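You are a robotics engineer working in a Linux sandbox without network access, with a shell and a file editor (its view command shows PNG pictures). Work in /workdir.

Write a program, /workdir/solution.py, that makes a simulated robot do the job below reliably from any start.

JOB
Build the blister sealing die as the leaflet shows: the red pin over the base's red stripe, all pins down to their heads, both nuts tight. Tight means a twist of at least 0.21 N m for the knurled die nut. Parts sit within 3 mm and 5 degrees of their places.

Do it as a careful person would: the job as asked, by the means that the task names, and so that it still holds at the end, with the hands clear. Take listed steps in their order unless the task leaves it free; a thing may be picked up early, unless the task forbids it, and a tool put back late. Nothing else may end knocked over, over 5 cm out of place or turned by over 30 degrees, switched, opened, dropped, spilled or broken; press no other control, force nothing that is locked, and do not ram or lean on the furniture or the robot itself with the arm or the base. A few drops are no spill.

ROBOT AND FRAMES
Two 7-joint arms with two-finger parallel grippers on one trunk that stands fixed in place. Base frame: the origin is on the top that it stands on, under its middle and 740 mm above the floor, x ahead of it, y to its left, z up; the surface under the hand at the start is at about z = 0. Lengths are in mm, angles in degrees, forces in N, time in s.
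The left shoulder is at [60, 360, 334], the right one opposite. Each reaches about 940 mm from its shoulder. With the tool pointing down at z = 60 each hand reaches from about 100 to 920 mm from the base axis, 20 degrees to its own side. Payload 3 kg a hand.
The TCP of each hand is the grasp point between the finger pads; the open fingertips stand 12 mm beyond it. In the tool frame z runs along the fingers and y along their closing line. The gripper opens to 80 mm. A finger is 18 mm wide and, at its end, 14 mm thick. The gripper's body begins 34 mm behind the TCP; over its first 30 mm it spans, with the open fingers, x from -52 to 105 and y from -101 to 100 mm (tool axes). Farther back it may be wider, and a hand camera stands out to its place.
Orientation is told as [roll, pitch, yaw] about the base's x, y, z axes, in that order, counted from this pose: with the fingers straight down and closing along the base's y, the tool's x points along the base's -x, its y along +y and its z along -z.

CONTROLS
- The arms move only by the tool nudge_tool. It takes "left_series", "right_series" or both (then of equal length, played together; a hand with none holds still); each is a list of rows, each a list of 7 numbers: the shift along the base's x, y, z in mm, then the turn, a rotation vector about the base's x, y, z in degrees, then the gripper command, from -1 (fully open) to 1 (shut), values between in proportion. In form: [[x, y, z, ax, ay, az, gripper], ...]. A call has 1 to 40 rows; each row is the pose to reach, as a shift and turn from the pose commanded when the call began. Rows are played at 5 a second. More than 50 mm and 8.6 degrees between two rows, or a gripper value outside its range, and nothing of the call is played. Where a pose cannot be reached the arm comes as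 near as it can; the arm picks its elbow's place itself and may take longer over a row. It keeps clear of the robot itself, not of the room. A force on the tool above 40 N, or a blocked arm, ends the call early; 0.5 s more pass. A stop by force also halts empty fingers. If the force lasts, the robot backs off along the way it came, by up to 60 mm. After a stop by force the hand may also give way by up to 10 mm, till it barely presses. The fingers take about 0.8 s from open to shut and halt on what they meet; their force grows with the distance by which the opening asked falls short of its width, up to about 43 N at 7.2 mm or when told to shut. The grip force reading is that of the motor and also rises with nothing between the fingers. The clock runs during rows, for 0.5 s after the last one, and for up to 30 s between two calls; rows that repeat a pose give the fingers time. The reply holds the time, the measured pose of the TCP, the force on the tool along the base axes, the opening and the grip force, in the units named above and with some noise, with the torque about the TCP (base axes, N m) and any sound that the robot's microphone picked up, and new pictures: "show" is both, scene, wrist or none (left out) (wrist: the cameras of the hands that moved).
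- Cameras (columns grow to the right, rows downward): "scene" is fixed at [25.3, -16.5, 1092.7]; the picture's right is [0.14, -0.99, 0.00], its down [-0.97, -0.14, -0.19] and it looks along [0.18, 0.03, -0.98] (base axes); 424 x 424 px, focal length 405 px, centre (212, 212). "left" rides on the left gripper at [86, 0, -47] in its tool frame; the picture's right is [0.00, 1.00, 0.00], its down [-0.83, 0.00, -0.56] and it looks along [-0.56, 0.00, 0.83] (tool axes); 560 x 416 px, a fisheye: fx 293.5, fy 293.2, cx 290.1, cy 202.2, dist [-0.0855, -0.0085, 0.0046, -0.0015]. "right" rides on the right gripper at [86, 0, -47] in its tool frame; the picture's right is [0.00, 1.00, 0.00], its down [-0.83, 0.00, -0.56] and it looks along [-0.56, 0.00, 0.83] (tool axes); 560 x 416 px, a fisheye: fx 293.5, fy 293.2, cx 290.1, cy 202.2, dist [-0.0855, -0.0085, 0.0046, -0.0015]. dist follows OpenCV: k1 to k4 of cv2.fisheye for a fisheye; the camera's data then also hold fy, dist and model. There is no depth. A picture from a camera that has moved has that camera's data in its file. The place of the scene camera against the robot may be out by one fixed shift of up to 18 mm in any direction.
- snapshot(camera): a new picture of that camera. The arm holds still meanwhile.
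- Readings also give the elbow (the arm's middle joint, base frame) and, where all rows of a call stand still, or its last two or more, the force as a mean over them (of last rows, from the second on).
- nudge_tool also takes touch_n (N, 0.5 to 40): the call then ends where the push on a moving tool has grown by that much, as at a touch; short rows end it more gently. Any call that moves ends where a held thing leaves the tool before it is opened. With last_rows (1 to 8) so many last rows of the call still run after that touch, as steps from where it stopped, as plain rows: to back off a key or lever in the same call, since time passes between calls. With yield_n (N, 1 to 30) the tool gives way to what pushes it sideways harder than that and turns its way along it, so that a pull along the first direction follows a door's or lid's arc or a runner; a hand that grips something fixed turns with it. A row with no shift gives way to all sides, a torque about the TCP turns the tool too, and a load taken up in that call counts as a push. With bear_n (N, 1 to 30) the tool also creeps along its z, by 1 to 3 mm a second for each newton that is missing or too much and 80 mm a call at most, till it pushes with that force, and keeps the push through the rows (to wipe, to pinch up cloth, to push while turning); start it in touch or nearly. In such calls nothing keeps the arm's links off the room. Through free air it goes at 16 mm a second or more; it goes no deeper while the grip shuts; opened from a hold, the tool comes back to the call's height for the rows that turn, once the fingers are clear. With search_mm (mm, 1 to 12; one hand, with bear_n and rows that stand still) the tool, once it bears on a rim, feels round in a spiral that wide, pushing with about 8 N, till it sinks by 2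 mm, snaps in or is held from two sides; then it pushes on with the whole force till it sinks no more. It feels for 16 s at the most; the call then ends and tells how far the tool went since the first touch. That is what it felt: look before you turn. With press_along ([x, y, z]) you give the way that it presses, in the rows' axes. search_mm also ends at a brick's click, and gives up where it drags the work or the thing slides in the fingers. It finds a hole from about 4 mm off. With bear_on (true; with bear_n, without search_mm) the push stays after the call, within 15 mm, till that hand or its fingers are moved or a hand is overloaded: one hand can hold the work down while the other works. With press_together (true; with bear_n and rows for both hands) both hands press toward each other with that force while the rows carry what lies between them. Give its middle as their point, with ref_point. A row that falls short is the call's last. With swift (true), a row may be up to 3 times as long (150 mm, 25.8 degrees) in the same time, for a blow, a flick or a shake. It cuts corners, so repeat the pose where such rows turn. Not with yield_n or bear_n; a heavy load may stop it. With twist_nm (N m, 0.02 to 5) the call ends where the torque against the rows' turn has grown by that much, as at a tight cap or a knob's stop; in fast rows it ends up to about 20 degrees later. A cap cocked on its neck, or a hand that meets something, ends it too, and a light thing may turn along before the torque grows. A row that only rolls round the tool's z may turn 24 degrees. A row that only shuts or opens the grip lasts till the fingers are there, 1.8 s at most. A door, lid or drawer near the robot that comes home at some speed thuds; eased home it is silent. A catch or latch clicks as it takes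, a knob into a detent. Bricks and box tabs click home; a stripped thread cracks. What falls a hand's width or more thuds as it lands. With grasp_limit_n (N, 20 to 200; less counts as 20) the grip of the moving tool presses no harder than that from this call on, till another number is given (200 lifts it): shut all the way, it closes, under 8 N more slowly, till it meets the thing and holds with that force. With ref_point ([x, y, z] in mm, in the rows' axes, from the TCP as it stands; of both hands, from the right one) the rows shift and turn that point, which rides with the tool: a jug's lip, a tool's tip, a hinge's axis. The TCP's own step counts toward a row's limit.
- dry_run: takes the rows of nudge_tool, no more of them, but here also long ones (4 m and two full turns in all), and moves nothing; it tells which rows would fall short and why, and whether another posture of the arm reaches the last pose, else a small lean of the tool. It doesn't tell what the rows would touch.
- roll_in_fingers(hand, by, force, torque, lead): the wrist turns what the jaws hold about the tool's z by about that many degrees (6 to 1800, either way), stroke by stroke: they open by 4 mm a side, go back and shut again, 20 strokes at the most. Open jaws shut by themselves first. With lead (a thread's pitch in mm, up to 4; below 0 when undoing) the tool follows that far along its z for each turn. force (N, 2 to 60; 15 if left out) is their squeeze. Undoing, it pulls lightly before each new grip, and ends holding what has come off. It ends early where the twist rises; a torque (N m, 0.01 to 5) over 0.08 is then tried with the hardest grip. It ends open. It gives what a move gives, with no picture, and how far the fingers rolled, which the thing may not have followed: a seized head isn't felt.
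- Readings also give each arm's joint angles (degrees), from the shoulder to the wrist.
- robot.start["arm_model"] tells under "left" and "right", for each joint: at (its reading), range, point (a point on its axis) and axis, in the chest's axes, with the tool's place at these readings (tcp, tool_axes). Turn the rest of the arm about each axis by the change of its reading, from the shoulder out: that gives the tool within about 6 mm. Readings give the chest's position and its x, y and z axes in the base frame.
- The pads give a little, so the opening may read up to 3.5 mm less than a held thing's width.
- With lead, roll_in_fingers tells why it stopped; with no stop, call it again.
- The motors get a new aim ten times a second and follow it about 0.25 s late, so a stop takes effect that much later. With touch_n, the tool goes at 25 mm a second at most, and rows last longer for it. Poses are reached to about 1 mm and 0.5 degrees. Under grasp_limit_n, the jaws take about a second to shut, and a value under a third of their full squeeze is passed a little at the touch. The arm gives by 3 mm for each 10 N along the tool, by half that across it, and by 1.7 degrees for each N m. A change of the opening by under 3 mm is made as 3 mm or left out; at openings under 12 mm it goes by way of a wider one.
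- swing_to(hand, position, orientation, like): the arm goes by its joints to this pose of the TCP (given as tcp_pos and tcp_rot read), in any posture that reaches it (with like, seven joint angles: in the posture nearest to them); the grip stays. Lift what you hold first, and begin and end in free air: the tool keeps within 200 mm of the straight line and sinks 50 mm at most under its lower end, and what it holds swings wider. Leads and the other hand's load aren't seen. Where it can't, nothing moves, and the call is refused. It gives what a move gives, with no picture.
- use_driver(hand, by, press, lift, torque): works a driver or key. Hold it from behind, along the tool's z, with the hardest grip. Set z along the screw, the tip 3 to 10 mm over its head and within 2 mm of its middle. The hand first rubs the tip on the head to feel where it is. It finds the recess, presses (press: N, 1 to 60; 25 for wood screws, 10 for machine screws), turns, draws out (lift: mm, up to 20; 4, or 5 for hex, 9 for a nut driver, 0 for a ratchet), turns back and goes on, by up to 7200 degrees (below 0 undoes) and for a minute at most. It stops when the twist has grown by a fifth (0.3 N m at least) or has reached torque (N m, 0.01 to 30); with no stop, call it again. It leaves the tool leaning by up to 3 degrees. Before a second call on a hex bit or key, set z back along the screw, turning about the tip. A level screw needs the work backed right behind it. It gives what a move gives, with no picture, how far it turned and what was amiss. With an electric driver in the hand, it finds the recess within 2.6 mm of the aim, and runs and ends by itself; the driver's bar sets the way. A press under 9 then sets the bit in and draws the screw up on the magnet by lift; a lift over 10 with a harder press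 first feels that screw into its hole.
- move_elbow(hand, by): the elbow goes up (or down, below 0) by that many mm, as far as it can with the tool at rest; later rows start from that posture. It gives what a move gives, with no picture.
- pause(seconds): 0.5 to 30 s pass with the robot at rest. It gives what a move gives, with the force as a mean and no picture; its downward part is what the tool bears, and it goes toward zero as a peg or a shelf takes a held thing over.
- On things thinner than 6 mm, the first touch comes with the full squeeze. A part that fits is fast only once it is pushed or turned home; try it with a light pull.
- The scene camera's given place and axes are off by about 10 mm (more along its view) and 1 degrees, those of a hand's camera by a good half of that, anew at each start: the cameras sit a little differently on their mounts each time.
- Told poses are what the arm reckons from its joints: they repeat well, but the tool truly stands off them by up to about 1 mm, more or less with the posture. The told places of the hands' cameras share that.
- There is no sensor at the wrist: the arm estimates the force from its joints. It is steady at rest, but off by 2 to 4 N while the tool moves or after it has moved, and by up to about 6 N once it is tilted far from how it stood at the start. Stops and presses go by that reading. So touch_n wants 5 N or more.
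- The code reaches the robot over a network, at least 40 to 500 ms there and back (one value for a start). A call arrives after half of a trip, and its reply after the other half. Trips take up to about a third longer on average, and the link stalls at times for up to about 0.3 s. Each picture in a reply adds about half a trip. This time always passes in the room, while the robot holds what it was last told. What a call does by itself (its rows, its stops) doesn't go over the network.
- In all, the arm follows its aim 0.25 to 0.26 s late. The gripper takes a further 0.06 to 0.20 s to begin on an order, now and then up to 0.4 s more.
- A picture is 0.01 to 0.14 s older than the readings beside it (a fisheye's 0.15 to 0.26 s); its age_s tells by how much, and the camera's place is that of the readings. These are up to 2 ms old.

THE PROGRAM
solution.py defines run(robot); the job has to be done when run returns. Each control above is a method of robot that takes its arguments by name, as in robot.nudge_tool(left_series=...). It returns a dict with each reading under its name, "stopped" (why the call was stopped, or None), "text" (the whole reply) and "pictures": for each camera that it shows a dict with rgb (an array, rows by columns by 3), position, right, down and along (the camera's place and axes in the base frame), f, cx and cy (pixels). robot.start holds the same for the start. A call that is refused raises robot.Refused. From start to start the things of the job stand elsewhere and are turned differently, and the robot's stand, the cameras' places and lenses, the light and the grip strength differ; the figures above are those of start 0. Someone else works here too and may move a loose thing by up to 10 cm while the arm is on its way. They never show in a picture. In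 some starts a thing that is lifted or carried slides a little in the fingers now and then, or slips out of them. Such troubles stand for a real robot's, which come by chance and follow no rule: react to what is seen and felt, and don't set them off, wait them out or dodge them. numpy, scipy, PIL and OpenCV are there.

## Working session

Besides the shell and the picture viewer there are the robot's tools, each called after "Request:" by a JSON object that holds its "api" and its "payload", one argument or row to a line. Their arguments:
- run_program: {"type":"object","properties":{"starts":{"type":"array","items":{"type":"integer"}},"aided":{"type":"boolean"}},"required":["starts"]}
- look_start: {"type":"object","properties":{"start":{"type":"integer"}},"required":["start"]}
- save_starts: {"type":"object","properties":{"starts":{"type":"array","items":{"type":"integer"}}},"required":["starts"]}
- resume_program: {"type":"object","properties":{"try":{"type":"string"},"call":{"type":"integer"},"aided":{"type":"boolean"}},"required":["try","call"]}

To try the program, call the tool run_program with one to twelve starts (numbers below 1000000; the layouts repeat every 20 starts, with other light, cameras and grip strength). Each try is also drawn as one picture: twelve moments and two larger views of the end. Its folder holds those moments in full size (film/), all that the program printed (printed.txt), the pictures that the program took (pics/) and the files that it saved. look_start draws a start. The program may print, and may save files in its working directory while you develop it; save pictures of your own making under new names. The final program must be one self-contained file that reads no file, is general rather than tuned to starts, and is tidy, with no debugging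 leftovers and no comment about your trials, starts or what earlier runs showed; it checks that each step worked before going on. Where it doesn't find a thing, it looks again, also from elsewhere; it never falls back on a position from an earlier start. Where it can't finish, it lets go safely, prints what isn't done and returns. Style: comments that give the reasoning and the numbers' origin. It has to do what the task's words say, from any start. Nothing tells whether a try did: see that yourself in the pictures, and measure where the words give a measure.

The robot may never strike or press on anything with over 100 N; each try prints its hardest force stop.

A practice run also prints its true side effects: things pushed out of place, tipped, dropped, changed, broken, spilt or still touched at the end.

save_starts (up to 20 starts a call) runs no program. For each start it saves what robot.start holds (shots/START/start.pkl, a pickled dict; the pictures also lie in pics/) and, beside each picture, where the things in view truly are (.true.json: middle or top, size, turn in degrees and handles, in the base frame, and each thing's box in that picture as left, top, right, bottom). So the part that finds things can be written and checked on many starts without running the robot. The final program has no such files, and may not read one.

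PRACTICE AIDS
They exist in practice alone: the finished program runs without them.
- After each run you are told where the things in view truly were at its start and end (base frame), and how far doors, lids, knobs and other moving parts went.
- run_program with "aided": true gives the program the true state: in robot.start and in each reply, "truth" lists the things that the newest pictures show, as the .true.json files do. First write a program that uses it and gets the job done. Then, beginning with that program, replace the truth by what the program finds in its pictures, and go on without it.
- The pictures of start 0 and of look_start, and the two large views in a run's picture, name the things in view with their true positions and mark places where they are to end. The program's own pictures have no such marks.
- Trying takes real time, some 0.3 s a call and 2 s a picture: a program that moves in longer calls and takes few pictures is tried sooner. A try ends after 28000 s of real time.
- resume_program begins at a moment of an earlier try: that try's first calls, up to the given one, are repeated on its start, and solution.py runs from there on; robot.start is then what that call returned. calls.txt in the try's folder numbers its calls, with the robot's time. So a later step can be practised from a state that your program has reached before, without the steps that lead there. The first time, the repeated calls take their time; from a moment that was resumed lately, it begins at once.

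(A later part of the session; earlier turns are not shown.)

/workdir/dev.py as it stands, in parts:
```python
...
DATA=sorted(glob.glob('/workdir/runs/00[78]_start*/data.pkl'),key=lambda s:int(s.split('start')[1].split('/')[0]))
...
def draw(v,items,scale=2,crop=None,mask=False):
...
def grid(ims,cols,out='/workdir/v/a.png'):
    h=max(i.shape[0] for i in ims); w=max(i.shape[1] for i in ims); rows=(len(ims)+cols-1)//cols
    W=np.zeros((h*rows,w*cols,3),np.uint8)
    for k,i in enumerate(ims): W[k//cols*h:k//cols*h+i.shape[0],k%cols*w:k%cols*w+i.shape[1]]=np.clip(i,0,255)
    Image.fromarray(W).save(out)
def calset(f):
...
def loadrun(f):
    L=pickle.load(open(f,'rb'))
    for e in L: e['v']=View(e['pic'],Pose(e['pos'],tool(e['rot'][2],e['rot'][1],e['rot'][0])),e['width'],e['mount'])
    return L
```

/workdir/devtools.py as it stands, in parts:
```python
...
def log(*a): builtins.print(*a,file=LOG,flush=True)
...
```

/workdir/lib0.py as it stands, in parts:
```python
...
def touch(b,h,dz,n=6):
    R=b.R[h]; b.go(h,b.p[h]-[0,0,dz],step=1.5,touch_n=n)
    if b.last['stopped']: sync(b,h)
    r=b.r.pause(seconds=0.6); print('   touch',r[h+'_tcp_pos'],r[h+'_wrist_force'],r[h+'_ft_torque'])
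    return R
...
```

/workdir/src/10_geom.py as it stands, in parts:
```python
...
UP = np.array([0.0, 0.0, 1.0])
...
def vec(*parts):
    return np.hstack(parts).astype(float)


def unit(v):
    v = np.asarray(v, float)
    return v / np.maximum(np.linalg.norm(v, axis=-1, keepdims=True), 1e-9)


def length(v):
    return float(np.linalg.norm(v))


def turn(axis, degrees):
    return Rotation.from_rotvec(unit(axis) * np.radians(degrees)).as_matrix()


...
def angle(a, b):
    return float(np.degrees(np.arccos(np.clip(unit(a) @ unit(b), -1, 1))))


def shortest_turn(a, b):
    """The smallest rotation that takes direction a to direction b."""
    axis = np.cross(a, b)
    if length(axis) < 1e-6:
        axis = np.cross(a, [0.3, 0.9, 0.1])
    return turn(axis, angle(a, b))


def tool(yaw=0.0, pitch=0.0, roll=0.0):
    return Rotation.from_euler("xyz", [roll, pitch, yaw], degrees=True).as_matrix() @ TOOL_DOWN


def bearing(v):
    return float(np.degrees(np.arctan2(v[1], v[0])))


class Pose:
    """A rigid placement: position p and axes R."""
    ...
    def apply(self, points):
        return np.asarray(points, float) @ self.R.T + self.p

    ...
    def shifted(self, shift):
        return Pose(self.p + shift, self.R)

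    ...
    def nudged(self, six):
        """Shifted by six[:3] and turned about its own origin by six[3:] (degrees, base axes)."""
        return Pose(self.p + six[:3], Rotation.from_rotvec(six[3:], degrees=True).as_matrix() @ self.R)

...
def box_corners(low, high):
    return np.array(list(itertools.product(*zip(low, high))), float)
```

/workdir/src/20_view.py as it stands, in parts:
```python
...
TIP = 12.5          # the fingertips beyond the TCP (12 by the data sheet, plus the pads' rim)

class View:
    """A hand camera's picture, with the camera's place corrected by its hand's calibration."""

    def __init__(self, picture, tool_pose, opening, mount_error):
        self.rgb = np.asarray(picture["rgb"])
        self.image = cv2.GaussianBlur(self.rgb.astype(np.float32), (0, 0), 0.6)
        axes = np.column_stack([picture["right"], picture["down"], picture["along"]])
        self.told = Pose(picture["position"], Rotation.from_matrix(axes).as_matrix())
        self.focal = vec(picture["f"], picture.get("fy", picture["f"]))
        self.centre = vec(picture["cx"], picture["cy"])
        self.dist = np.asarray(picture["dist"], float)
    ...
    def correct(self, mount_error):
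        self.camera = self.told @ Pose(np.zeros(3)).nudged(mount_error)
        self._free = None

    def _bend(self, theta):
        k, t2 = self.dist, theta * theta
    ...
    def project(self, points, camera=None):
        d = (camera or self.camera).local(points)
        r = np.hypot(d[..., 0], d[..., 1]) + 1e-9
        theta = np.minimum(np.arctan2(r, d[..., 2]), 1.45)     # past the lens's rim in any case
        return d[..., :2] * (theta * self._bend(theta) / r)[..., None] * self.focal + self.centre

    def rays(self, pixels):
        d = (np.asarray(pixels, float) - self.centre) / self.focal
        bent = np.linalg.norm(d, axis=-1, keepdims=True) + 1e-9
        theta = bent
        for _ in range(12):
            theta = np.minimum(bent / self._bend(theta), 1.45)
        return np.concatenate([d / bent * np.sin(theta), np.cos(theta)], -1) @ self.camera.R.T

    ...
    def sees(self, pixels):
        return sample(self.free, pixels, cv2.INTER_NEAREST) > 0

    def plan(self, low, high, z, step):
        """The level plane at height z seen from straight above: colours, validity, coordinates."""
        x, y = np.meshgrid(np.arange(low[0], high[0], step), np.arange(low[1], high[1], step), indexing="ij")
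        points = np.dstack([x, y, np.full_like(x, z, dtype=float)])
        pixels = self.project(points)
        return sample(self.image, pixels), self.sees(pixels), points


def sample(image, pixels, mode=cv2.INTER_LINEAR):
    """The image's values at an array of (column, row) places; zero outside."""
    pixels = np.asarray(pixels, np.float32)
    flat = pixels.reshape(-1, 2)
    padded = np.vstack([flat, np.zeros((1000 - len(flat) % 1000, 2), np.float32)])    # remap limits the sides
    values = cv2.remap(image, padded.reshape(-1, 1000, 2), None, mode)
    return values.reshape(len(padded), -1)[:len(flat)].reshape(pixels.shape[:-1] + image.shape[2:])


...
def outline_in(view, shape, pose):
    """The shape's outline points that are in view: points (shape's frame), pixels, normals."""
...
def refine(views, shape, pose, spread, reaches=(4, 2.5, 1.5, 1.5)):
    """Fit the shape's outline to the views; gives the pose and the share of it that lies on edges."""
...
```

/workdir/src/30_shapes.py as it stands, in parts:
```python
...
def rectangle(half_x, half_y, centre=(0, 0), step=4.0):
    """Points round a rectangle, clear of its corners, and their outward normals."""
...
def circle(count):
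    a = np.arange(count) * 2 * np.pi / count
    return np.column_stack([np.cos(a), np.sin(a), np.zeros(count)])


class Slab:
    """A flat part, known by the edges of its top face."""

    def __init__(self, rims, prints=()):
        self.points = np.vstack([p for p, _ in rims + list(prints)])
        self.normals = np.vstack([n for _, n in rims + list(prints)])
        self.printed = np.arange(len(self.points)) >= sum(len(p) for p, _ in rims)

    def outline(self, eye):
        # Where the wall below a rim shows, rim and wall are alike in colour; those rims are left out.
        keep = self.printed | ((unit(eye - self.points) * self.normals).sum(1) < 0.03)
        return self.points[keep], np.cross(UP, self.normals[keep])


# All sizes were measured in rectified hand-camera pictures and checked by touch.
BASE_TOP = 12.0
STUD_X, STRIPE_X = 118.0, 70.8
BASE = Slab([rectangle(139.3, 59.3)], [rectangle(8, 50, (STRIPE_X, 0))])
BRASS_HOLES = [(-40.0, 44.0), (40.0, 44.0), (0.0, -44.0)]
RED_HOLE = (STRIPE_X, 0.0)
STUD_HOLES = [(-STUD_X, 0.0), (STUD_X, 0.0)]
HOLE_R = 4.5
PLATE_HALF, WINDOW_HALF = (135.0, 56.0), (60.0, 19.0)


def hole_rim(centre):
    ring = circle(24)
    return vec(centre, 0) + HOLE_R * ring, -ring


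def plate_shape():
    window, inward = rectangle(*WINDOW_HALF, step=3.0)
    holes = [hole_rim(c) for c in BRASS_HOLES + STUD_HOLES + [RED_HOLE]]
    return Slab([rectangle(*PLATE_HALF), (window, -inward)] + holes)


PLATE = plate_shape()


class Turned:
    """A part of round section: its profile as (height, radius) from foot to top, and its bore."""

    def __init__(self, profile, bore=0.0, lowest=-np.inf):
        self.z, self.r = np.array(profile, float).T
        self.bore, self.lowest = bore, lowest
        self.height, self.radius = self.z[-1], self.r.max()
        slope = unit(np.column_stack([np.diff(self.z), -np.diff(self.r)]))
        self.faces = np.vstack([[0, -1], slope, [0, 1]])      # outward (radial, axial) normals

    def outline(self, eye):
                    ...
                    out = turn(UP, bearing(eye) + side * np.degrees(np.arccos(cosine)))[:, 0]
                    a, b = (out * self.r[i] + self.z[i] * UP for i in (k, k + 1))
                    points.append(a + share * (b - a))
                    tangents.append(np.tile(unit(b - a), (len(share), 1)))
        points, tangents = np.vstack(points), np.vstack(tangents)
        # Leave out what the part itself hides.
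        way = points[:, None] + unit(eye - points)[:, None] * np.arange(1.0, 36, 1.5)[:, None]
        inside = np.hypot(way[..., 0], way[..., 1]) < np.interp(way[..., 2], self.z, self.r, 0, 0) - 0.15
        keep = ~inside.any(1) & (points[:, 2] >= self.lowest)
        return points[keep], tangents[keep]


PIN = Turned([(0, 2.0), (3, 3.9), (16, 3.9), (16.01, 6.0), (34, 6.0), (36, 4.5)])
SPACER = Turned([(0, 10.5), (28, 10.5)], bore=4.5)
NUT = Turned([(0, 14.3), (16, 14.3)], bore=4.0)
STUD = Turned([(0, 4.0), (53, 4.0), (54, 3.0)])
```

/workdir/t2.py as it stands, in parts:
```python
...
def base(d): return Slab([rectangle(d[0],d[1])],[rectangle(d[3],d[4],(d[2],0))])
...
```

```bash
cd /workdir && python3 - <<'E'
import re
s=open('src/30_shapes.py').read()
s=s[:s.index('PIN = Turned')]+'''PIN = Turned([(0, 2.0), (4.5, 3.8), (18, 3.8), (18.01, 6.0), (33.5, 6.0), (36, 4.5)])
SPACER = Turned([(0, 11.0), (28, 11.0)], bore=5.3)
NUT = Turned([(0, 9.0), (4.5, 9.0), (4.51, 15.0), (16, 15.0)], bore=4.05)
STUD = Turned([(0, 4.0), (53, 4.0), (54, 3.0)])
'''
open('src/30_shapes.py','w').write(s)
E
cat > t5.py <<'E'
from dev import *
import collections,json
def feat(c):
    c=np.log(c+6); return np.stack([c[...,0]-c[...,1],c[...,2]-c[...,1],c.mean(-1)],-1)
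S=collections.defaultdict(list)
for f in DATA:
    L,T,B=calset(f); pl=[t for t in T if 'cavity' in t['name']][0]
    row=collections.defaultdict(list)
    for e in L:
        if e['tag']!='survey': continue
        v=e['v']; c,ok,p=v.plan((80,-560),(560,560),0,4); ok&=unit(p-v.camera.p)[...,2]<-0.7
        F=feat(c[ok]); H,xe,ye=np.histogram2d(F[:,0],F[:,1],bins=np.arange(-1.5,1.5,.03)); H=ndimage.gaussian_filter(H,1.5)
        i,j=np.unravel_index(H.argmax(),H.shape); m=np.hypot(F[:,0]-xe[i],F[:,1]-ye[j])<.1; tab=np.median(F[m],0)
        row['table'].append(tab); row['tablespread'].append(np.percentile(np.abs(F[np.hypot(*(F-tab)[:,:2].T)<.2]-tab),90,axis=0))
        def add(n,P):
            px=v.project(np.array(P,float)); 
            if v.sees(px[None])[0] and unit(P-v.camera.p)[2]<-0.7: S[n].append(feat(sample(v.image,px[None])[0])-tab)
        add('base',B['true'].p); add('stripe',B['true'].apply([70.8,0,0]))
        for t in T:
            c=np.array(t['centre'],float); n=t['name']
            if 'plate' in n or 'gasket' in n: add(n,c+[30,0,3]); add(n+' stand',vec(c[:2],3))
            elif 'tray' in n: add(n,vec(c[:2],4)+turn(UP,t['yaw'])@[0,27,0]); add(n,vec(c[:2],4)+turn(UP,t['yaw'])@[105,0,0])
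            elif 'pin' in n and t['tilt']==0: add(n,vec(c[:2],28))
            elif 'nut' in n: add(n,vec(c[:2],20)+[9,0,0])
            elif 'spacer' in n: add(n,vec(c[:2],32)+[8,0,0])
            elif 'leaflet' in n: add(n,vec(c[:2],0)+turn(UP,t['yaw'])@[200,-93,8])
    print(f[-20:],np.array(row['table']).ravel(),np.mean(row['tablespread'],0))
for n,r in S.items(): r=np.array(r); print(f'{n:30}',len(r),np.percentile(r,3,axis=0),np.median(r,0),np.percentile(r,97,axis=0))
E
python3 t5.py
```

```text
/007_start0/data.pkl [-0.27 -0.21  4.65 -0.28 -0.18  4.91 -0.28 -0.21  4.69 -0.26 -0.18  4.73 -0.26 -0.21  4.7  -0.27 -0.18  4.79] [0.05 0.04 0.28]
/008_start1/data.pkl [-0.23 -0.23  4.85 -0.25 -0.22  4.76 -0.24 -0.23  4.97 -0.22 -0.22  4.79 -0.23 -0.23  4.76 -0.24 -0.22  4.76] [0.07 0.05 0.33]
/007_start2/data.pkl [-0.32 -0.12  4.87 -0.32 -0.17  4.63 -0.32 -0.13  4.84 -0.29 -0.17  4.65 -0.31 -0.14  4.65 -0.3  -0.15  4.68] [0.07 0.06 0.35]
/008_start4/data.pkl [-0.29 -0.2   4.75 -0.3  -0.2   4.8  -0.29 -0.2   4.93 -0.29 -0.21  4.63 -0.28 -0.21  4.79 -0.3  -0.21  4.69] [0.06 0.04 0.31]
/008_start7/data.pkl [-0.25 -0.17  4.99 -0.25 -0.2   4.86 -0.27 -0.18  4.96 -0.25 -0.2   4.77 -0.27 -0.19  4.96 -0.25 -0.2   4.89] [0.05 0.04 0.31]
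008_start10/data.pkl [-0.25 -0.21  4.89 -0.26 -0.21  4.68 -0.26 -0.22  4.88 -0.25 -0.21  4.63 -0.25 -0.23  4.83 -0.26 -0.21  4.62] [0.06 0.04 0.34]
008_start12/data.pkl [-0.23 -0.23  4.95 -0.29 -0.23  4.73 -0.24 -0.23  4.9  -0.27 -0.22  4.78 -0.24 -0.23  4.81 -0.29 -0.22  4.91] [0.08 0.05 0.34]
008_start13/data.pkl [-0.31 -0.13  4.85 -0.29 -0.17  4.63 -0.32 -0.14  4.85 -0.28 -0.17  4.63 -0.32 -0.14  4.65 -0.29 -0.17  4.77] [0.07 0.04 0.34]
base                           41 [-0.05  0.3  -0.15] [-0.02  0.42  0.04] [0.15 0.45 0.48]
stripe                         38 [ 0.51  0.08 -0.46] [ 1.36  0.13 -0.29] [1.43 0.2  0.33]
brown cavity plate             30 [ 0.36 -0.08 -0.48] [ 0.55  0.02 -0.16] [0.65 0.15 0.4 ]
brown cavity plate stand       27 [ 0.42 -0.16 -0.37] [ 0.46 -0.09 -0.12] [ 0.49 -0.02  0.07]
brass guide pin                88 [ 0.28 -0.57 -0.71] [ 0.38 -0.36 -0.25] [ 0.46 -0.19  0.22]
red stop pin                   28 [ 1.11  0.04 -0.91] [ 1.26  0.08 -0.34] [1.42 0.13 0.06]
orange sealing gasket          25 [ 0.71 -0.33 -0.02] [ 0.75 -0.31  0.07] [ 0.78 -0.29  0.15]
orange sealing gasket stand    22 [ 0.5  -0.18 -0.3 ] [ 0.52 -0.15 -0.16] [ 0.56 -0.12  0.01]
die spacer                     62 [ 0.25  0.14 -0.1 ] [0.27 0.17 0.17] [0.29 0.2  0.53]
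knurled die nut                57 [ 0.23  0.17 -1.59] [ 0.27  0.21 -1.39] [ 0.32  0.26 -1.14]
die parts tray                 60 [ 0.25  0.17 -0.78] [ 0.26  0.19 -0.27] [ 0.29  0.22 -0.11]
leaflet                        28 [0.25 0.11 0.28] [0.29 0.13 0.38] [0.31 0.15 0.49]
```

```bash
cd /workdir && cat > t5.py <<'E'
from dev import *
L=loadrun('runs/009_start0/data.pkl')
ims=[]
def pl(v,lo,hi,z,st=0.6):
    c,ok,p=v.plan(lo,hi,z,st); c=np.uint8(c*ok[...,None]).copy()
    for x in range(int(np.ceil(lo[0]/20))*20,hi[0],20):
        for y in range(int(np.ceil(lo[1]/20))*20,hi[1],20): cv2.circle(c,(int((y-lo[1])/st),int((x-lo[0])/st)),1+(x%100==0 and y%100==0)*2,(255,0,255),-1)
    return c
for z in (16,24): 
    for i in (0,29,40): ims.append(pl(L[i]['v'],(180,120),(460,480),z))
grid(ims,3)
RACK=lambda a,b:Slab([rectangle(a,b)])
vs=[L[i]['v'] for i in (0,2,8,24,29)]
for a,b in ((90,15),(88,15),(90,17),(92,16)):
  for z in (16,22,28):
    p,q=refine(vs,RACK(a,b),Pose([417,270,z],turn(UP,-90)),[9,9,4,0,0,3],(10,6,4,2.5,1.5)); print(a,b,z,p.p,round(q,2))
E
python3 t5.py
```

```text
90 15 16 [405.6 266.4  28.3] 0.49
90 15 22 [405.26 266.14  28.66] 0.55
90 15 28 [405.04 265.9   28.93] 0.58
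88 15 16 [404.95 264.57  28.97] 0.62
88 15 22 [403.69 266.15  30.59] 0.64
88 15 28 [403.65 266.09  30.65] 0.64
90 17 16 [403.68 266.52  28.19] 0.48
90 17 22 [403.45 266.31  28.46] 0.5
90 17 28 [403.15 266.02  28.8 ] 0.57
92 16 16 [406.64 266.92  25.72] 0.49
92 16 22 [406.55 266.81  25.86] 0.5
92 16 28 [406.45 266.7   26.  ] 0.51
```

View /workdir/v/a.png

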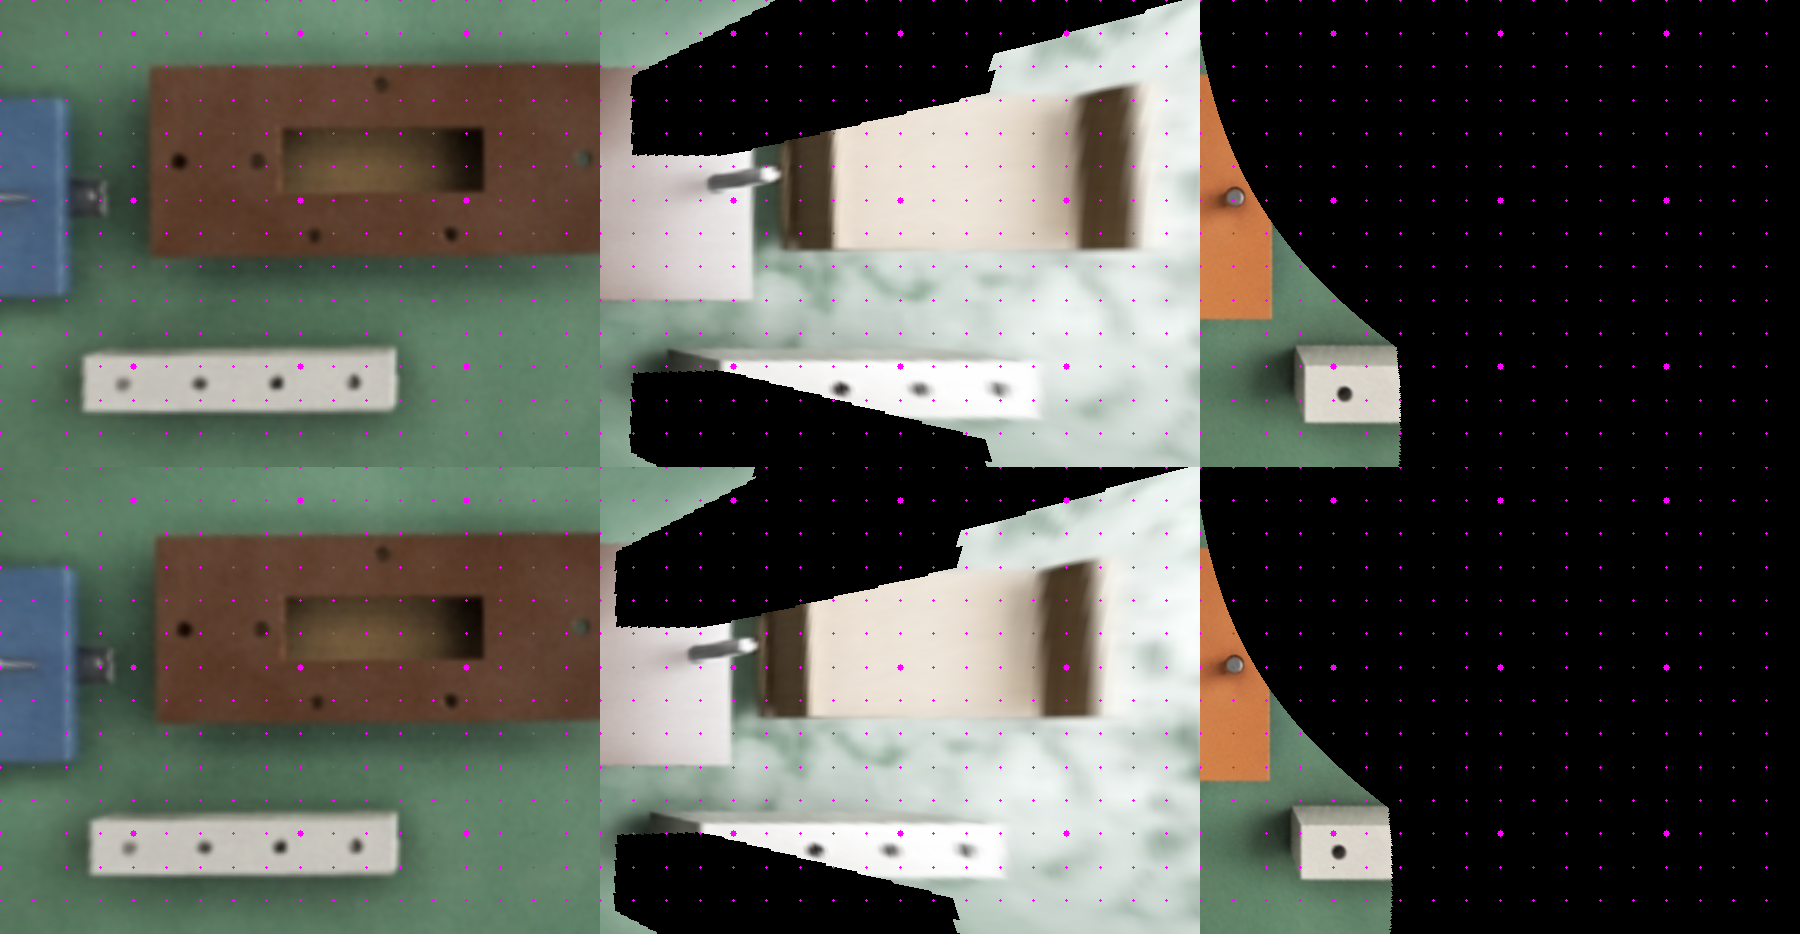

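```bash
cd /workdir
cat > src/00_head.py <<'E'
import itertools
from functools import cached_property

import cv2
import numpy as np
from scipy import ndimage
from scipy.spatial.transform import Rotation

E
python3 - <<'E'
s=open('src/20_view.py').read()
s=s.replace('''        self.camera = self.told @ Pose(np.zeros(3)).nudged(mount_error)
        self._free = None
''','''        self.camera = self.told @ Pose(np.zeros(3)).nudged(mount_error)
        for stale in ("free", "edges"):
            self.__dict__.pop(stale, None)
''')
a=s.index('    def rays(self'); b=s.index('def sample(')
s=s[:a]+'''    @cached_property
    def free(self):
        """Mask of the pixels that show the room: not the lens's dark rim, the palm or the fingers."""
        mask = np.zeros(self.rgb.shape[:2], np.uint8)
        cv2.circle(mask, tuple(int(c) for c in self.centre), int(0.94 * self.focal[0]), 1, -1)
        palm = np.array([[24, y, -33] for y in range(-110, 111, 10)], float)
        edge = self.project(self.tool.apply(palm))
        cv2.fillPoly(mask, [np.int32(np.vstack([edge, [[900, 900], [-300, 900]]]))], 0)
        for side in (-1, 1):
            y = self.opening / 2
            for low, high in (((-10, y - 0.5, -9), (10, y + 15.5, TIP + 1)),
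                              ((-12, y + 5, -36), (12, y + 29, -7))):
                corners = self.project(self.tool.apply(box_corners(low, high) * [1, side, 1]))
                cv2.fillConvexPoly(mask, cv2.convexHull(np.int32(corners)), 0)
        return cv2.erode(mask, np.ones((5, 5), np.uint8), borderValue=0)

    def sees(self, pixels):
        return sample(self.free, pixels, cv2.INTER_NEAREST) > 0

    @cached_property
    def tints(self):
        """log R/G, log B/G and log brightness, less the table's: free of colour cast and exposure."""
        logs = np.log(self.image + 6)       # the offset keeps the grain of black things from counting as colour
        tints = np.dstack([logs[..., 0] - logs[..., 1], logs[..., 2] - logs[..., 1], logs.mean(2)])
        some, table = tints[::4, ::4][self.free[::4, ::4] > 0], TABLE_TINT
        for _ in range(3):
            alike = some[np.linalg.norm(some[:, :2] - table[:2], axis=1) < 0.12]
            if len(alike) > 200:
                table = np.median(alike, 0)
        return tints - np.float32(table)

    @cached_property
    def edges(self):
        """Each pixel's edge direction as a doubled-angle vector, of length near 1 on a clear edge."""
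        image = 16 * np.sqrt(self.image)       # the root lifts the edges of dark things
        dx, dy = (cv2.Sobel(image, -1, *order) / 8 for order in ((1, 0), (0, 1)))
        xx, yy, xy = ((a * b).sum(2) for a, b in ((dx, dx), (dy, dy), (dx, dy)))
        return np.dstack([xx - yy, 2 * xy]) * (self.free / (xx + yy + 36))[..., None]

    def plan(self, low, high, z, step):
        x, y = np.meshgrid(np.arange(low[0], high[0], step), np.arange(low[1], high[1], step), indexing="ij")
        points = np.dstack([x, y, np.full_like(x, z, dtype=float)])
        pixels = self.project(points)
        return sample(self.image, pixels), self.sees(pixels), points


'''+s[b:]
s=s.replace('''

class View:''','''TABLE_TINT = np.array([-0.27, -0.19, 4.8])      # the green top, before a camera's cast of up to 0.07


class View:''')
open('src/20_view.py','w').write(s)

s=open('src/30_shapes.py').read()
a=s.index('class Slab:'); b=s.index('class Turned:')
s=s[:a]+'''class Slab:
    """A flat thing: the edges of its top face, and its bulk as (half length, half width, top) blocks."""

    def __init__(self, rims, blocks, prints=()):
        edges = rims + list(prints)
        self.points, self.normals = (np.vstack([edge[k] for edge in edges]) for k in (0, 1))
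        self.printed = np.arange(len(self.points)) >= sum(len(p) for p, _ in rims)
        self.blocks, self.half = blocks, np.array(blocks[0][:2])

    def outline(self, eye):
        # Where the wall below a rim shows, rim and wall are alike in colour; those rims are left out.
        keep = self.printed | ((unit(eye - self.points) * self.normals).sum(1) < 0.03)
        return self.points[keep], np.cross(UP, self.normals[keep])

    def tops(self, pose, x, y):
        """The height of the thing over these places; later blocks replace earlier ones."""
        plane = pose.p[2] - ((x - pose.p[0]) * pose.axis[0] + (y - pose.p[1]) * pose.axis[1]) / pose.axis[2]
        local = np.abs(pose.local(np.dstack([x, y, plane])))
        tops = np.full(x.shape, -np.inf)
        for half_x, half_y, top in self.blocks:
            tops[(local[..., 0] <= half_x) & (local[..., 1] <= half_y)] = top
        return plane + tops


class Tent(Slab):
    """The leaflet, from the middle of its foot: x along the foot, y away from the reader."""

    HALF, LEAN, HEIGHT, DEPTH = 210.0, 141.0, 265.0, 200.0

    def __init__(self):
        run, rise = np.arange(-206, 207, 6.0)[:, None], np.arange(0.02, 0.9, 0.02)[:, None]
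        slope = vec(0, self.LEAN, self.HEIGHT)
        lines = [(run * [1, 0, 0], vec(1, 0, 0))] + [(rise * slope + [s * self.HALF, 0, 0], unit(slope)) for s in (-1, 1)]
        self.points = np.vstack([p for p, _ in lines])
        self.tangents = np.vstack([np.tile(t, (len(p), 1)) for p, t in lines])
        self.half = vec(self.HALF, self.DEPTH)

    def outline(self, eye):
        return self.points, self.tangents

    def tops(self, pose, x, y):
        along, back, _ = pose.local(np.dstack([x, y, 0 * x])).transpose(2, 0, 1)
        margin = 5      # paper may bow
        inside = (np.abs(along) < self.HALF + margin) & (back > -margin) & (back < self.DEPTH + margin)
        return np.where(inside, np.minimum((back + margin) / self.LEAN, 1) * (self.HEIGHT + margin), -np.inf)


# All sizes were measured in rectified hand-camera pictures and checked by touch.
BASE_TOP, STAND_TOP, TRAY_TOP, RACK_TOP = 12.0, 16.0, 12.0, 30.0
STUD_X, STRIPE_X = 118.0, 70.8
BRASS_HOLES = [(-40.0, 44.0), (40.0, 44.0), (0.0, -44.0)]
RED_HOLE = (STRIPE_X, 0.0)
STUD_HOLES = [(-STUD_X, 0.0), (STUD_X, 0.0)]
HOLE_R = 4.5
PLATE_HALF, WINDOW_HALF = (135.0, 56.0), (60.0, 19.0)


def plate_shape():
    window, inward = rectangle(*WINDOW_HALF, step=3.0)
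    ring = circle(24)
    holes = [(vec(c, 0) + HOLE_R * ring, -ring) for c in BRASS_HOLES + STUD_HOLES + [RED_HOLE]]
    return Slab([rectangle(*PLATE_HALF), (window, -inward)] + holes, [(*PLATE_HALF, 0), (*WINDOW_HALF, -np.inf)])


PLATE = plate_shape()
BASE = Slab([rectangle(139.3, 59.3)], [(140, 60, 0), (165, 13, 0)], [rectangle(8, 50, (STRIPE_X, 0))])
STAND = Slab([rectangle(99, 51)], [(99, 51, 0), (86, 52, -13)])
TRAY = Slab([rectangle(120, 40)], [(120, 40, 0), (115, 36, -8)])
RACK = Slab([rectangle(88, 16)], [(89, 17, 0)])
LEAFLET = Tent()


'''+s[b:]
s=s.replace('''    def __init__(self, profile, bore=0.0, lowest=-np.inf):''','''    def __init__(self, profile, bore=0.0):''').replace('self.bore, self.lowest = bore, lowest','self.bore = bore').replace('keep = ~inside.any(1) & (points[:, 2] >= self.lowest)','keep = ~inside.any(1)')
s=s.replace('''        self.height, self.radius = self.z[-1], self.r.max()
''','''        self.height, self.radius = self.z[-1], self.r.max()
        self.half = vec(self.height, self.radius)
''')
s=s.replace('''        return points[keep], tangents[keep]
''','''        return points[keep], tangents[keep]

    def resting(self, axis):
        """Its pose with the axis so, its middle over the origin and its lowest point at z = 0."""
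        axis = unit(axis)
        lowest = (self.z * axis[2] - self.r * np.hypot(*axis[:2])).min()
        return Pose(vec(-axis[:2] * self.height / 2, -lowest), shortest_turn(UP, axis))

    def tops(self, pose, x, y):
        tops = np.full(x.shape, -np.inf)
        for z in np.linspace(self.z[0], self.height, 9):
            centre, r = pose.apply(z * UP), np.interp(z, self.z, self.r)
            near = np.hypot(x - centre[0], y - centre[1]) <= r + 0.5
            tops[near] = np.maximum(tops[near], centre[2] + r * np.hypot(*pose.axis[:2]))
        return tops
''')
s+='''

class Kind:
    """A sort of thing: its shape, and its tint (see View.tints) with the spread that light gives it."""

    def __init__(self, name, shape, tint=None, spread=(0.1, 0.1, 0.5)):
        self.name, self.shape, self.tint, self.spread = name, shape, tint, np.array(spread)

    def likeness(self, tints):
        return np.exp(-0.5 * (((tints - self.tint) / self.spread) ** 4).sum(-1))


BLUE_BASE = Kind("base", BASE, (0.0, 0.42, 0.1), (0.16, 0.16, 0.9))
GREY_TRAY = Kind("tray", TRAY, (0.26, 0.19, -0.45), (0.1, 0.1, 0.55))
WHITE_RACK = Kind("rack", RACK, (0.28, 0.15, 0.55), (0.1, 0.1, 0.4))
PAPER = Kind("leaflet", LEAFLET, (0.3, 0.12, 0.4), (0.13, 0.13, 0.45))
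WOODEN_STAND, STEEL_STUD = Kind("stand", STAND), Kind("stud", STUD)
CAVITY_PLATE = Kind("cavity plate", PLATE, (0.53, 0.05, -0.1), (0.17, 0.11, 0.8))
GASKET = Kind("gasket", PLATE, (0.75, -0.3, 0.1), (0.17, 0.14, 0.8))
DIE_SPACER = Kind("spacer", SPACER, (0.26, 0.17, 0.0), (0.14, 0.13, 1.0))
DIE_NUT = Kind("nut", NUT, (0.27, 0.21, -1.4), (0.16, 0.16, 0.8))
BRASS_PIN = Kind("brass pin", PIN, (0.38, -0.38, -0.25), (0.2, 0.25, 1.1))
RED_PIN = Kind("red pin", PIN, (1.25, 0.08, -0.35), (0.45, 0.22, 1.1))
'''
open('src/30_shapes.py','w').write(s)
E
cat > src/42_room.py <<'E'
# ------------------------------------------------------------------ the room as a height map

class Thing:
    def __init__(self, kind, pose, fixed=False):
        self.kind, self.pose, self.fixed = kind, pose, fixed

    @property
    def middle(self):
        return self.pose.apply(getattr(self.kind.shape, "height", 0) / 2 * UP)


def grid_over(low, high, step):
    return np.meshgrid(np.arange(low[0], high[0], step), np.arange(low[1], high[1], step), indexing="ij")


class Heights:
    """The top of these things over the table, in cells of 2 mm."""

    LOW, HIGH, STEP = vec(-100, -800), vec(900, 800), 2.0
    X, Y = grid_over(LOW, HIGH, STEP)

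    def __init__(self, things):
        self.z = np.zeros(self.X.shape, np.float32)
        for thing in things:
            reach = length(thing.kind.shape.half) + 20
            (a, b), (c, d) = (self.cells(thing.pose.p + s * reach) for s in (-1, 1))
            part = np.s_[a:c + 1, b:d + 1]
            self.z[part] = np.maximum(self.z[part], thing.kind.shape.tops(thing.pose, self.X[part], self.Y[part]))
        self.wide = ndimage.maximum_filter(self.z, 5)      # grown by 4 mm, for the coarser points of the hand's body

    def cells(self, points):
        cells = np.rint((points[..., :2] - self.LOW) / self.STEP).astype(int)
        return tuple(np.clip(cells[..., k], 0, self.z.shape[k] - 1) for k in (0, 1))

    def under(self, points):
        return self.z[self.cells(points)]

    def gap(self, points, wide=False):
        """How far the points may sink before one of them touches; below zero, how far they must rise."""
        return float((points[..., 2] - (self.wide if wide else self.z)[self.cells(points)]).min())

    def shows(self, eye, points):
        """Which of the points can be seen from the eye."""
        shown = np.ones(points.shape[:-1], bool)
        for share in np.linspace(0.2, 0.9, 14) ** 2:
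            way = points + share * (eye - points)
            shown &= way[..., 2] > self.under(way) - 2
        return shown


E
cat > src/44_find.py <<'E'
# ------------------------------------------------------------------ finding things in pictures

TABLE_LOW, TABLE_HIGH = (70, -700), (690, 700)      # where the arms can work


def likeness_map(views, kind, z, heights, step):
    """How like the kind each place at height z looks, mostly in the steepest view of it."""
    x, y = grid_over(TABLE_LOW, TABLE_HIGH, step)
    points = np.dstack([x, y, z + 0 * x])
    total, weights = np.zeros(x.shape), np.full(x.shape, 1e-7)
    for view in views:
        pixels = view.project(points)
        weight = view.sees(pixels) * heights.shows(view.camera.p, points) * unit(view.camera.p - points)[..., 2] ** 12
        total += weight * kind.likeness(sample(view.tints, pixels))
        weights += weight
    return np.float32(total / weights), points


def rough_slab(views, kind, z, heights, half=None):
    """The best place for a rectangle of the kind's colour with another colour round it: pose, score."""
    step, rim = 4.0, 14.0
    half = kind.shape.half if half is None else half
    like, points = likeness_map(views, kind, z, heights, step)
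    reach = step * np.ceil(length(half + rim) / step)
    x, y = grid_over((-reach, -reach), (reach + 1, reach + 1), step)
    best = None, -1.0
    for yaw in range(-180, 0, 2):
        local = Pose(np.zeros(3), turn(UP, yaw)).local(np.dstack([x, y, 0 * x]))[..., :2]
        outside = (np.abs(local) - half).max(-1)
        inner, ring = outside < 0, (outside > 0) & (outside < rim)
        if kind is PAPER:       # the strip at its foot goes on toward the back
            ring &= local[..., 1] < 0
        score = cv2.filter2D(like, -1, np.float32(inner / inner.sum() - ring / ring.sum()),
                             borderType=cv2.BORDER_CONSTANT)
        cell = np.unravel_index(score.argmax(), score.shape)
        if score[cell] > best[1]:
            best = Pose(points[cell], turn(UP, yaw)), float(score[cell])
    return best


def steep_views(views, point, count):
    seeing = [v for v in views if v.sees(v.project(point[None]))[0]] or views
    return sorted(seeing, key=lambda v: angle(v.camera.p - point, UP))[:count]


WIDE_REACHES = (12, 8, 5, 3, 2, 1.5)


def find_leaflet(views):
    half = vec(Tent.HALF, 30)
    pose, score = rough_slab(views, PAPER, 0, Heights([]), half)
    if score < 0.25:
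        return None
    foot = pose @ Pose([0, -half[1], 0])
    return refine(steep_views(views, foot.p, 4), LEAFLET, foot, (15, 15, 0, 0, 0, 4), WIDE_REACHES)[0]


def find_slab(views, kind, z, heights, rise=0.0):
    """A flat thing whose top is at z (give or take rise), the right way round: its pose or None."""
    pose, score = rough_slab(views, kind, z, heights)
    if score < 0.4:
        return None
    near = steep_views(views, pose.p, 3)
    spread = (10, 10, rise, rise / 5, rise / 5, 3)
    fits = [refine(near, kind.shape, pose @ Pose(np.zeros(3), turn(UP, way)), spread, WIDE_REACHES) for way in (0, 180)]
    return max(fits, key=lambda fit: fit[1])[0]


def postures(shape):
    """The directions of the axis in which a turned part may rest: upright, lying, leaning, upside down."""
    axes = [UP] + list(circle(16)) + list(circle(10) + 1.2 * UP) + [-UP]
    return [UP] + list(circle(12)[:6]) if shape is SPACER else axes


def outline_score(view, kind, pose, shifts):
    """For each shift of the pose, how well outline and colour fit the picture (0 to 1)."""
    shape = kind.shape
    _, pixels, normals = outline_in(view, shape, pose)
    if len(pixels) < 20:
        return np.zeros(len(shifts))
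    middle = pose.apply(shape.height / 2 * UP)
    moves = (view.project(middle + shifts) - view.project(middle))[:, None]
    doubled = np.column_stack([normals[:, 0] ** 2 - normals[:, 1] ** 2, 2 * normals[:, 0] * normals[:, 1]])
    edge = (sample(view.edges, pixels + moves) * doubled).sum(-1).mean(-1)
    body = np.vstack([circle(6) * 0.65 * shape.radius + share * shape.height * UP for share in (0.65, 0.9)])
    colour = kind.likeness(sample(view.tints, view.project(pose.apply(body)) + moves)).mean(-1)
    return np.maximum(edge, 0) * (0.2 + 0.8 * colour)


def sweep(views, kind, floor, centre, radius, step):
    """For each posture, the part's best place within the radius: (score, pose), best first."""
    x, y = grid_over((-radius, -radius), (radius + 0.1, radius + 0.1), step)
    places = np.column_stack([x.ravel() + centre[0], y.ravel() + centre[1], 0 * x.ravel()])
    places[:, 2] = floor.under(places)
    anchor = vec(centre[:2], np.median(places[:, 2]))
    found = []
    for axis in postures(kind.shape):
        pose = kind.shape.resting(axis).shifted(anchor)
        scores = np.sort([outline_score(view, kind, pose, places - anchor) for view in views] + [0 * x.ravel()], 0)
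        score = scores[-2:].mean(0)     # two views must agree; a third may have it hidden
        found.append((float(score.max()), pose.shifted(places[score.argmax()] - anchor)))
    return sorted(found, key=lambda f: -f[0])


def find_turned(views, kind, floor, skip):
    """Where parts of the kind may be, anywhere on the table: (score, thing), best first."""
    tile = 10       # cells of 3 mm
    like, points = likeness_map(views, kind, 20, floor, 3.0)
    if kind is DIE_SPACER:      # it is as grey as much else, but has edges
        like *= ndimage.maximum_filter(like, 7) > 0
    like = ndimage.uniform_filter(like, 3) * ~skip(points)
    found = []
    for i, j in itertools.product(*(range(0, n - tile, tile) for n in like.shape)):
        if like[max(i - 2, 0):i + tile + 2, max(j - 2, 0):j + tile + 2].max() > 0.25:
            centre = points[i + tile // 2, j + tile // 2]
            seeing = [v for v in views if floor.shows(v.camera.p, centre.copy() + 25 * UP)]
            score, pose = sweep(steep_views(seeing or views, centre, 3), kind, floor, centre, 16, 2.0)[0]
            found.append((score, Thing(kind, pose)))
    kept = []
    for score, thing in sorted(found, key=lambda f: -f[0]):
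        if score > 0.1 and all(length(thing.middle - t.middle) > kind.shape.radius + 12 for _, t in kept):
            kept.append((score, thing))
    return kept


E
cat > t6.py <<'E'
from dev import *
ims=[]
for f in DATA[:int(sys.argv[1])]:
    L,T,B=calset(f); V=[e['v'] for e in L if e['tag']=='survey']; t0=time.time()
    tr=lambda n:[t for t in T if n in t['name']]
    lf=find_leaflet(V); t=tr('leaflet')[0]
    things=[Thing(PAPER,lf)]; H=Heights(things)
    print(f[-20:],'leaflet',lf.local(vec(t['centre'][:2],0)),round(bearing(lf.R[:,0])-t['yaw'],1))
    for k,z,n in ((BLUE_BASE,12,None),(CAVITY_PLATE,26,'cavity'),(GASKET,21,'gasket'),(GREY_TRAY,12,'tray'),(WHITE_RACK,30,None)):
        sc=rough_slab(V,k,z,H)[1]; p=find_slab(V,k,z,H); things.append(Thing(k,p))
        ref=B['true'].p if k is BLUE_BASE else tr(n)[0]['centre'] if n else np.zeros(3)
        print('   ',k.name,round(sc,2),(p.p-ref)[:2],round(bearing(p.R[:,0])-(tr(n)[0]['yaw'] if n else -90),1),end=';')
    print(time.time()-t0); H=Heights(things)
    skip=lambda P:(H.under(P)>60)|(np.hypot(P[...,0]-60,np.abs(P[...,1])-360)<110)|(np.hypot(P[...,0],P[...,1])<60)
    for k,n in ((BRASS_PIN,'brass'),(RED_PIN,'red'),(DIE_NUT,'nut'),(DIE_SPACER,'spacer')):
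        t0=time.time(); F=find_turned(V,k,H,skip); out=[]
        for s,th in F[:len(tr(n))+2]:
            d=min(length(th.middle-t['centre']) for t in tr(n)); out.append(f'{s:.2f}:{d:.0f}/{th.pose.tilt:.0f}' if d<20 else f'{s:.2f}:X{th.middle[:2].astype(int)}')
        print('   ',n,len(tr(n)),out,round(time.time()-t0,1))
    ims.append(draw(V[4],[(t.kind.shape,t.pose) for t in things],1)); ims.append(draw(V[0],[(t.kind.shape,t.pose) for t in things],1))
grid(ims[:6],3)
E
python3 t6.py 8
```

```text
Still running in the background as job /tmp/bash_jobs.1000/bcc580a80562 (pid 2500).
```

View /workdir/v/a.png

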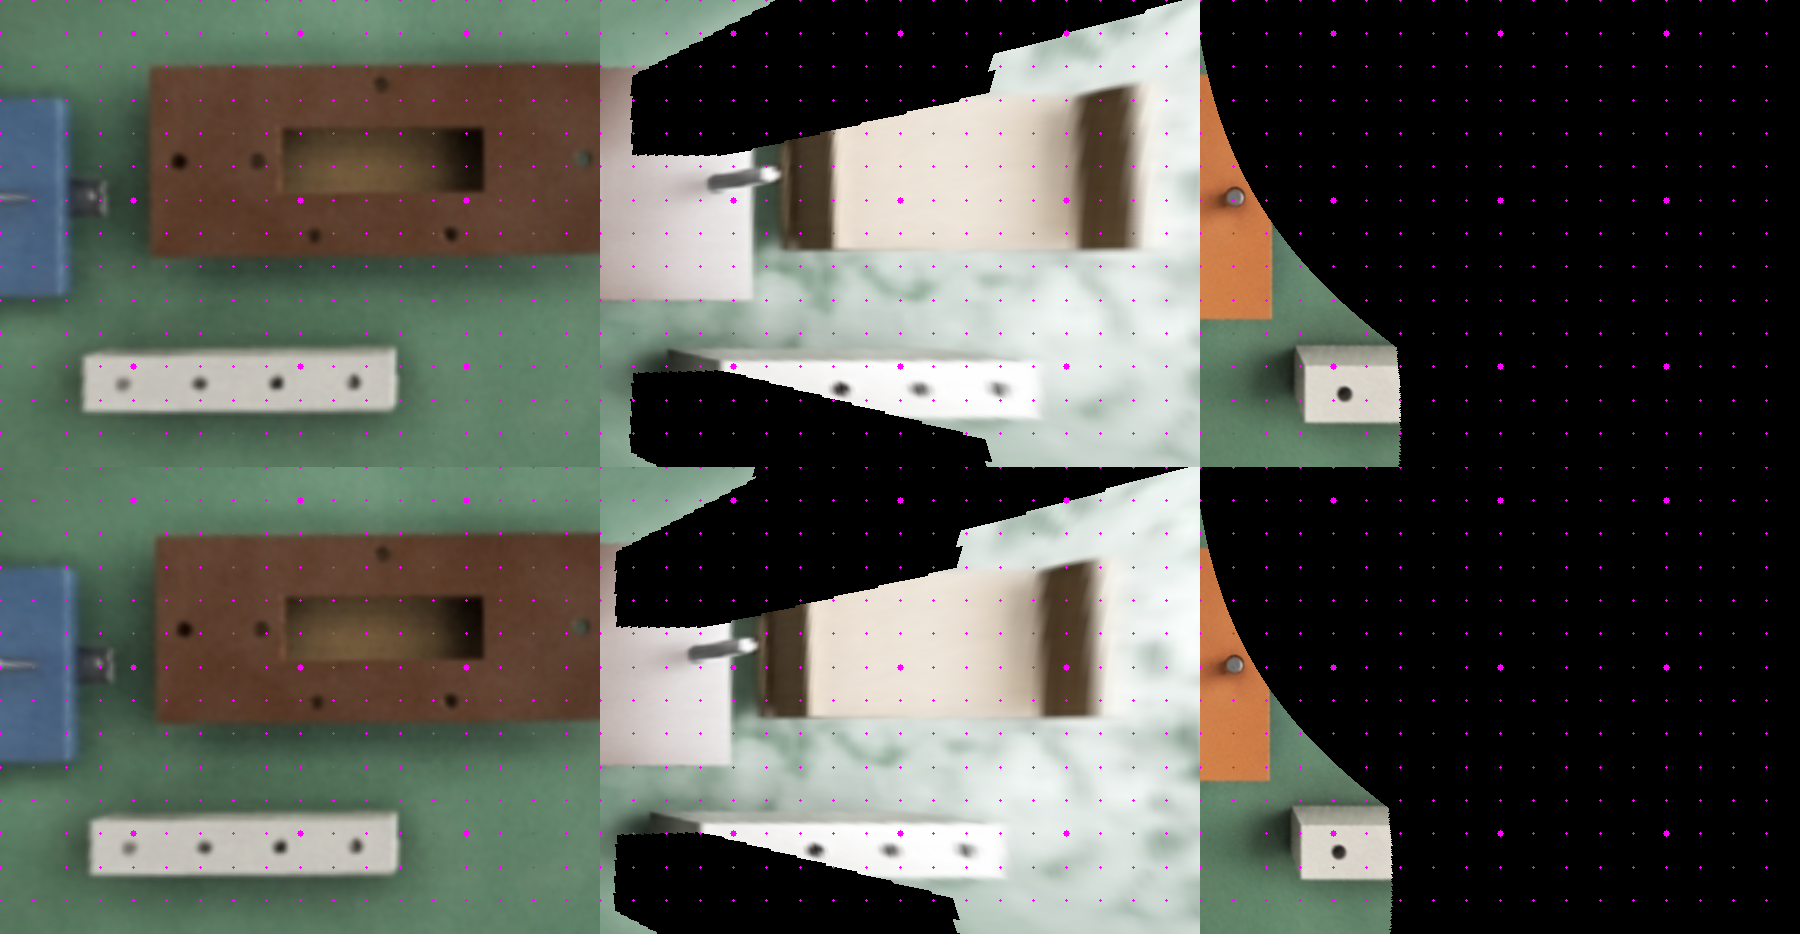

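```bash
cd /workdir && cat /tmp/bash_jobs.1000/bcc580a80562/stdout; kill -- -$(cat /tmp/bash_jobs.1000/bcc580a80562/pid); sleep 1; timeout 400 python3 -u -m cProfile -s tottime t6.py 1 2>&1 | head -30 | cut -c1-200
```

```text
/007_start0/data.pkl leaflet [ 0.48 94.7   0.  ] 0.2
    base 0.85 [-0.65  0.25] -0.0;    cavity plate 0.45 [-0.48 -0.44] -0.0;    gasket 0.81 [-0.33  0.01] 0.2;    tray 0.84 [-0.76  0.8 ] 0.8;    rack 0.87 [408.71 268.83] -0.2;11.104254484176636
    brass 3 ['0.69:1/0', '0.63:1/0', '0.62:1/0', '0.30:X[527 655]', '0.27:X[223 647]'] 42.7
    red 1 ['0.73:0/0', '0.49:X[267 -49]', '0.48:X[339 -49]'] 6.5
    nut 2 ['0.85:1/0', '0.83:1/0', '0.24:X[ 423 -281]', '0.20:X[ 435 -205]'] 18.8
    spacer 2 ['0.62:1/0', '0.61:3/0', '0.43:X[405 199]', '0.38:X[405 347]'] 21.8
         14002258 function calls (13985195 primitive calls) in 104.589 seconds

   Ordered by: internal time

   ncalls  tottime  percall  cumtime  percall filename:lineno(function)
   509315   16.842    0.000   16.842    0.000 {method 'reduce' of 'numpy.ufunc' objects}
    16232   13.503    0.001   15.064    0.001 30_shapes.py:160(likeness)
    16191   13.026    0.001   81.367    0.005 44_find.py:75(outline_score)
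    16191    9.313    0.001   22.443    0.001 30_shapes.py:103(outline)
    51911    7.424    0.000    7.424    0.000 {remap}
      990    4.791    0.005    4.791    0.005 {filter2D}
    88800    2.515    0.000    4.237    0.000 20_view.py:30(project)
    99065    2.246    0.000    3.985    0.000 10_geom.py:20(turn)
     2232    1.844    0.001    5.517    0.002 42_room.py:42(shows)
   256512    1.701    0.000    3.135    0.000 _linalg.py:2623(norm)
    31623    1.584    0.000    2.970    0.000 42_room.py:31(cells)
   244889    1.463    0.000    4.534    0.000 10_geom.py:11(unit)
   803426    1.421    0.000    1.421    0.000 {built-in method numpy.asarray}
   100527    1.254    0.000    2.033    0.000 shape_base.py:220(vstack)
   106275    1.034    0.000    1.072    0.000 10_geom.py:65(local)
    88800    0.957    0.000    0.957    0.000 20_view.py:26(_bend)
    81092    0.918    0.000    0.954    0.000 10_geom.py:62(apply)
    49382    0.869    0.000    1.898    0.000 30_shapes.py:15(circle)
    91929    0.857    0.000    1.562    0.000 _shape_base_impl.py:1211(tile)
```

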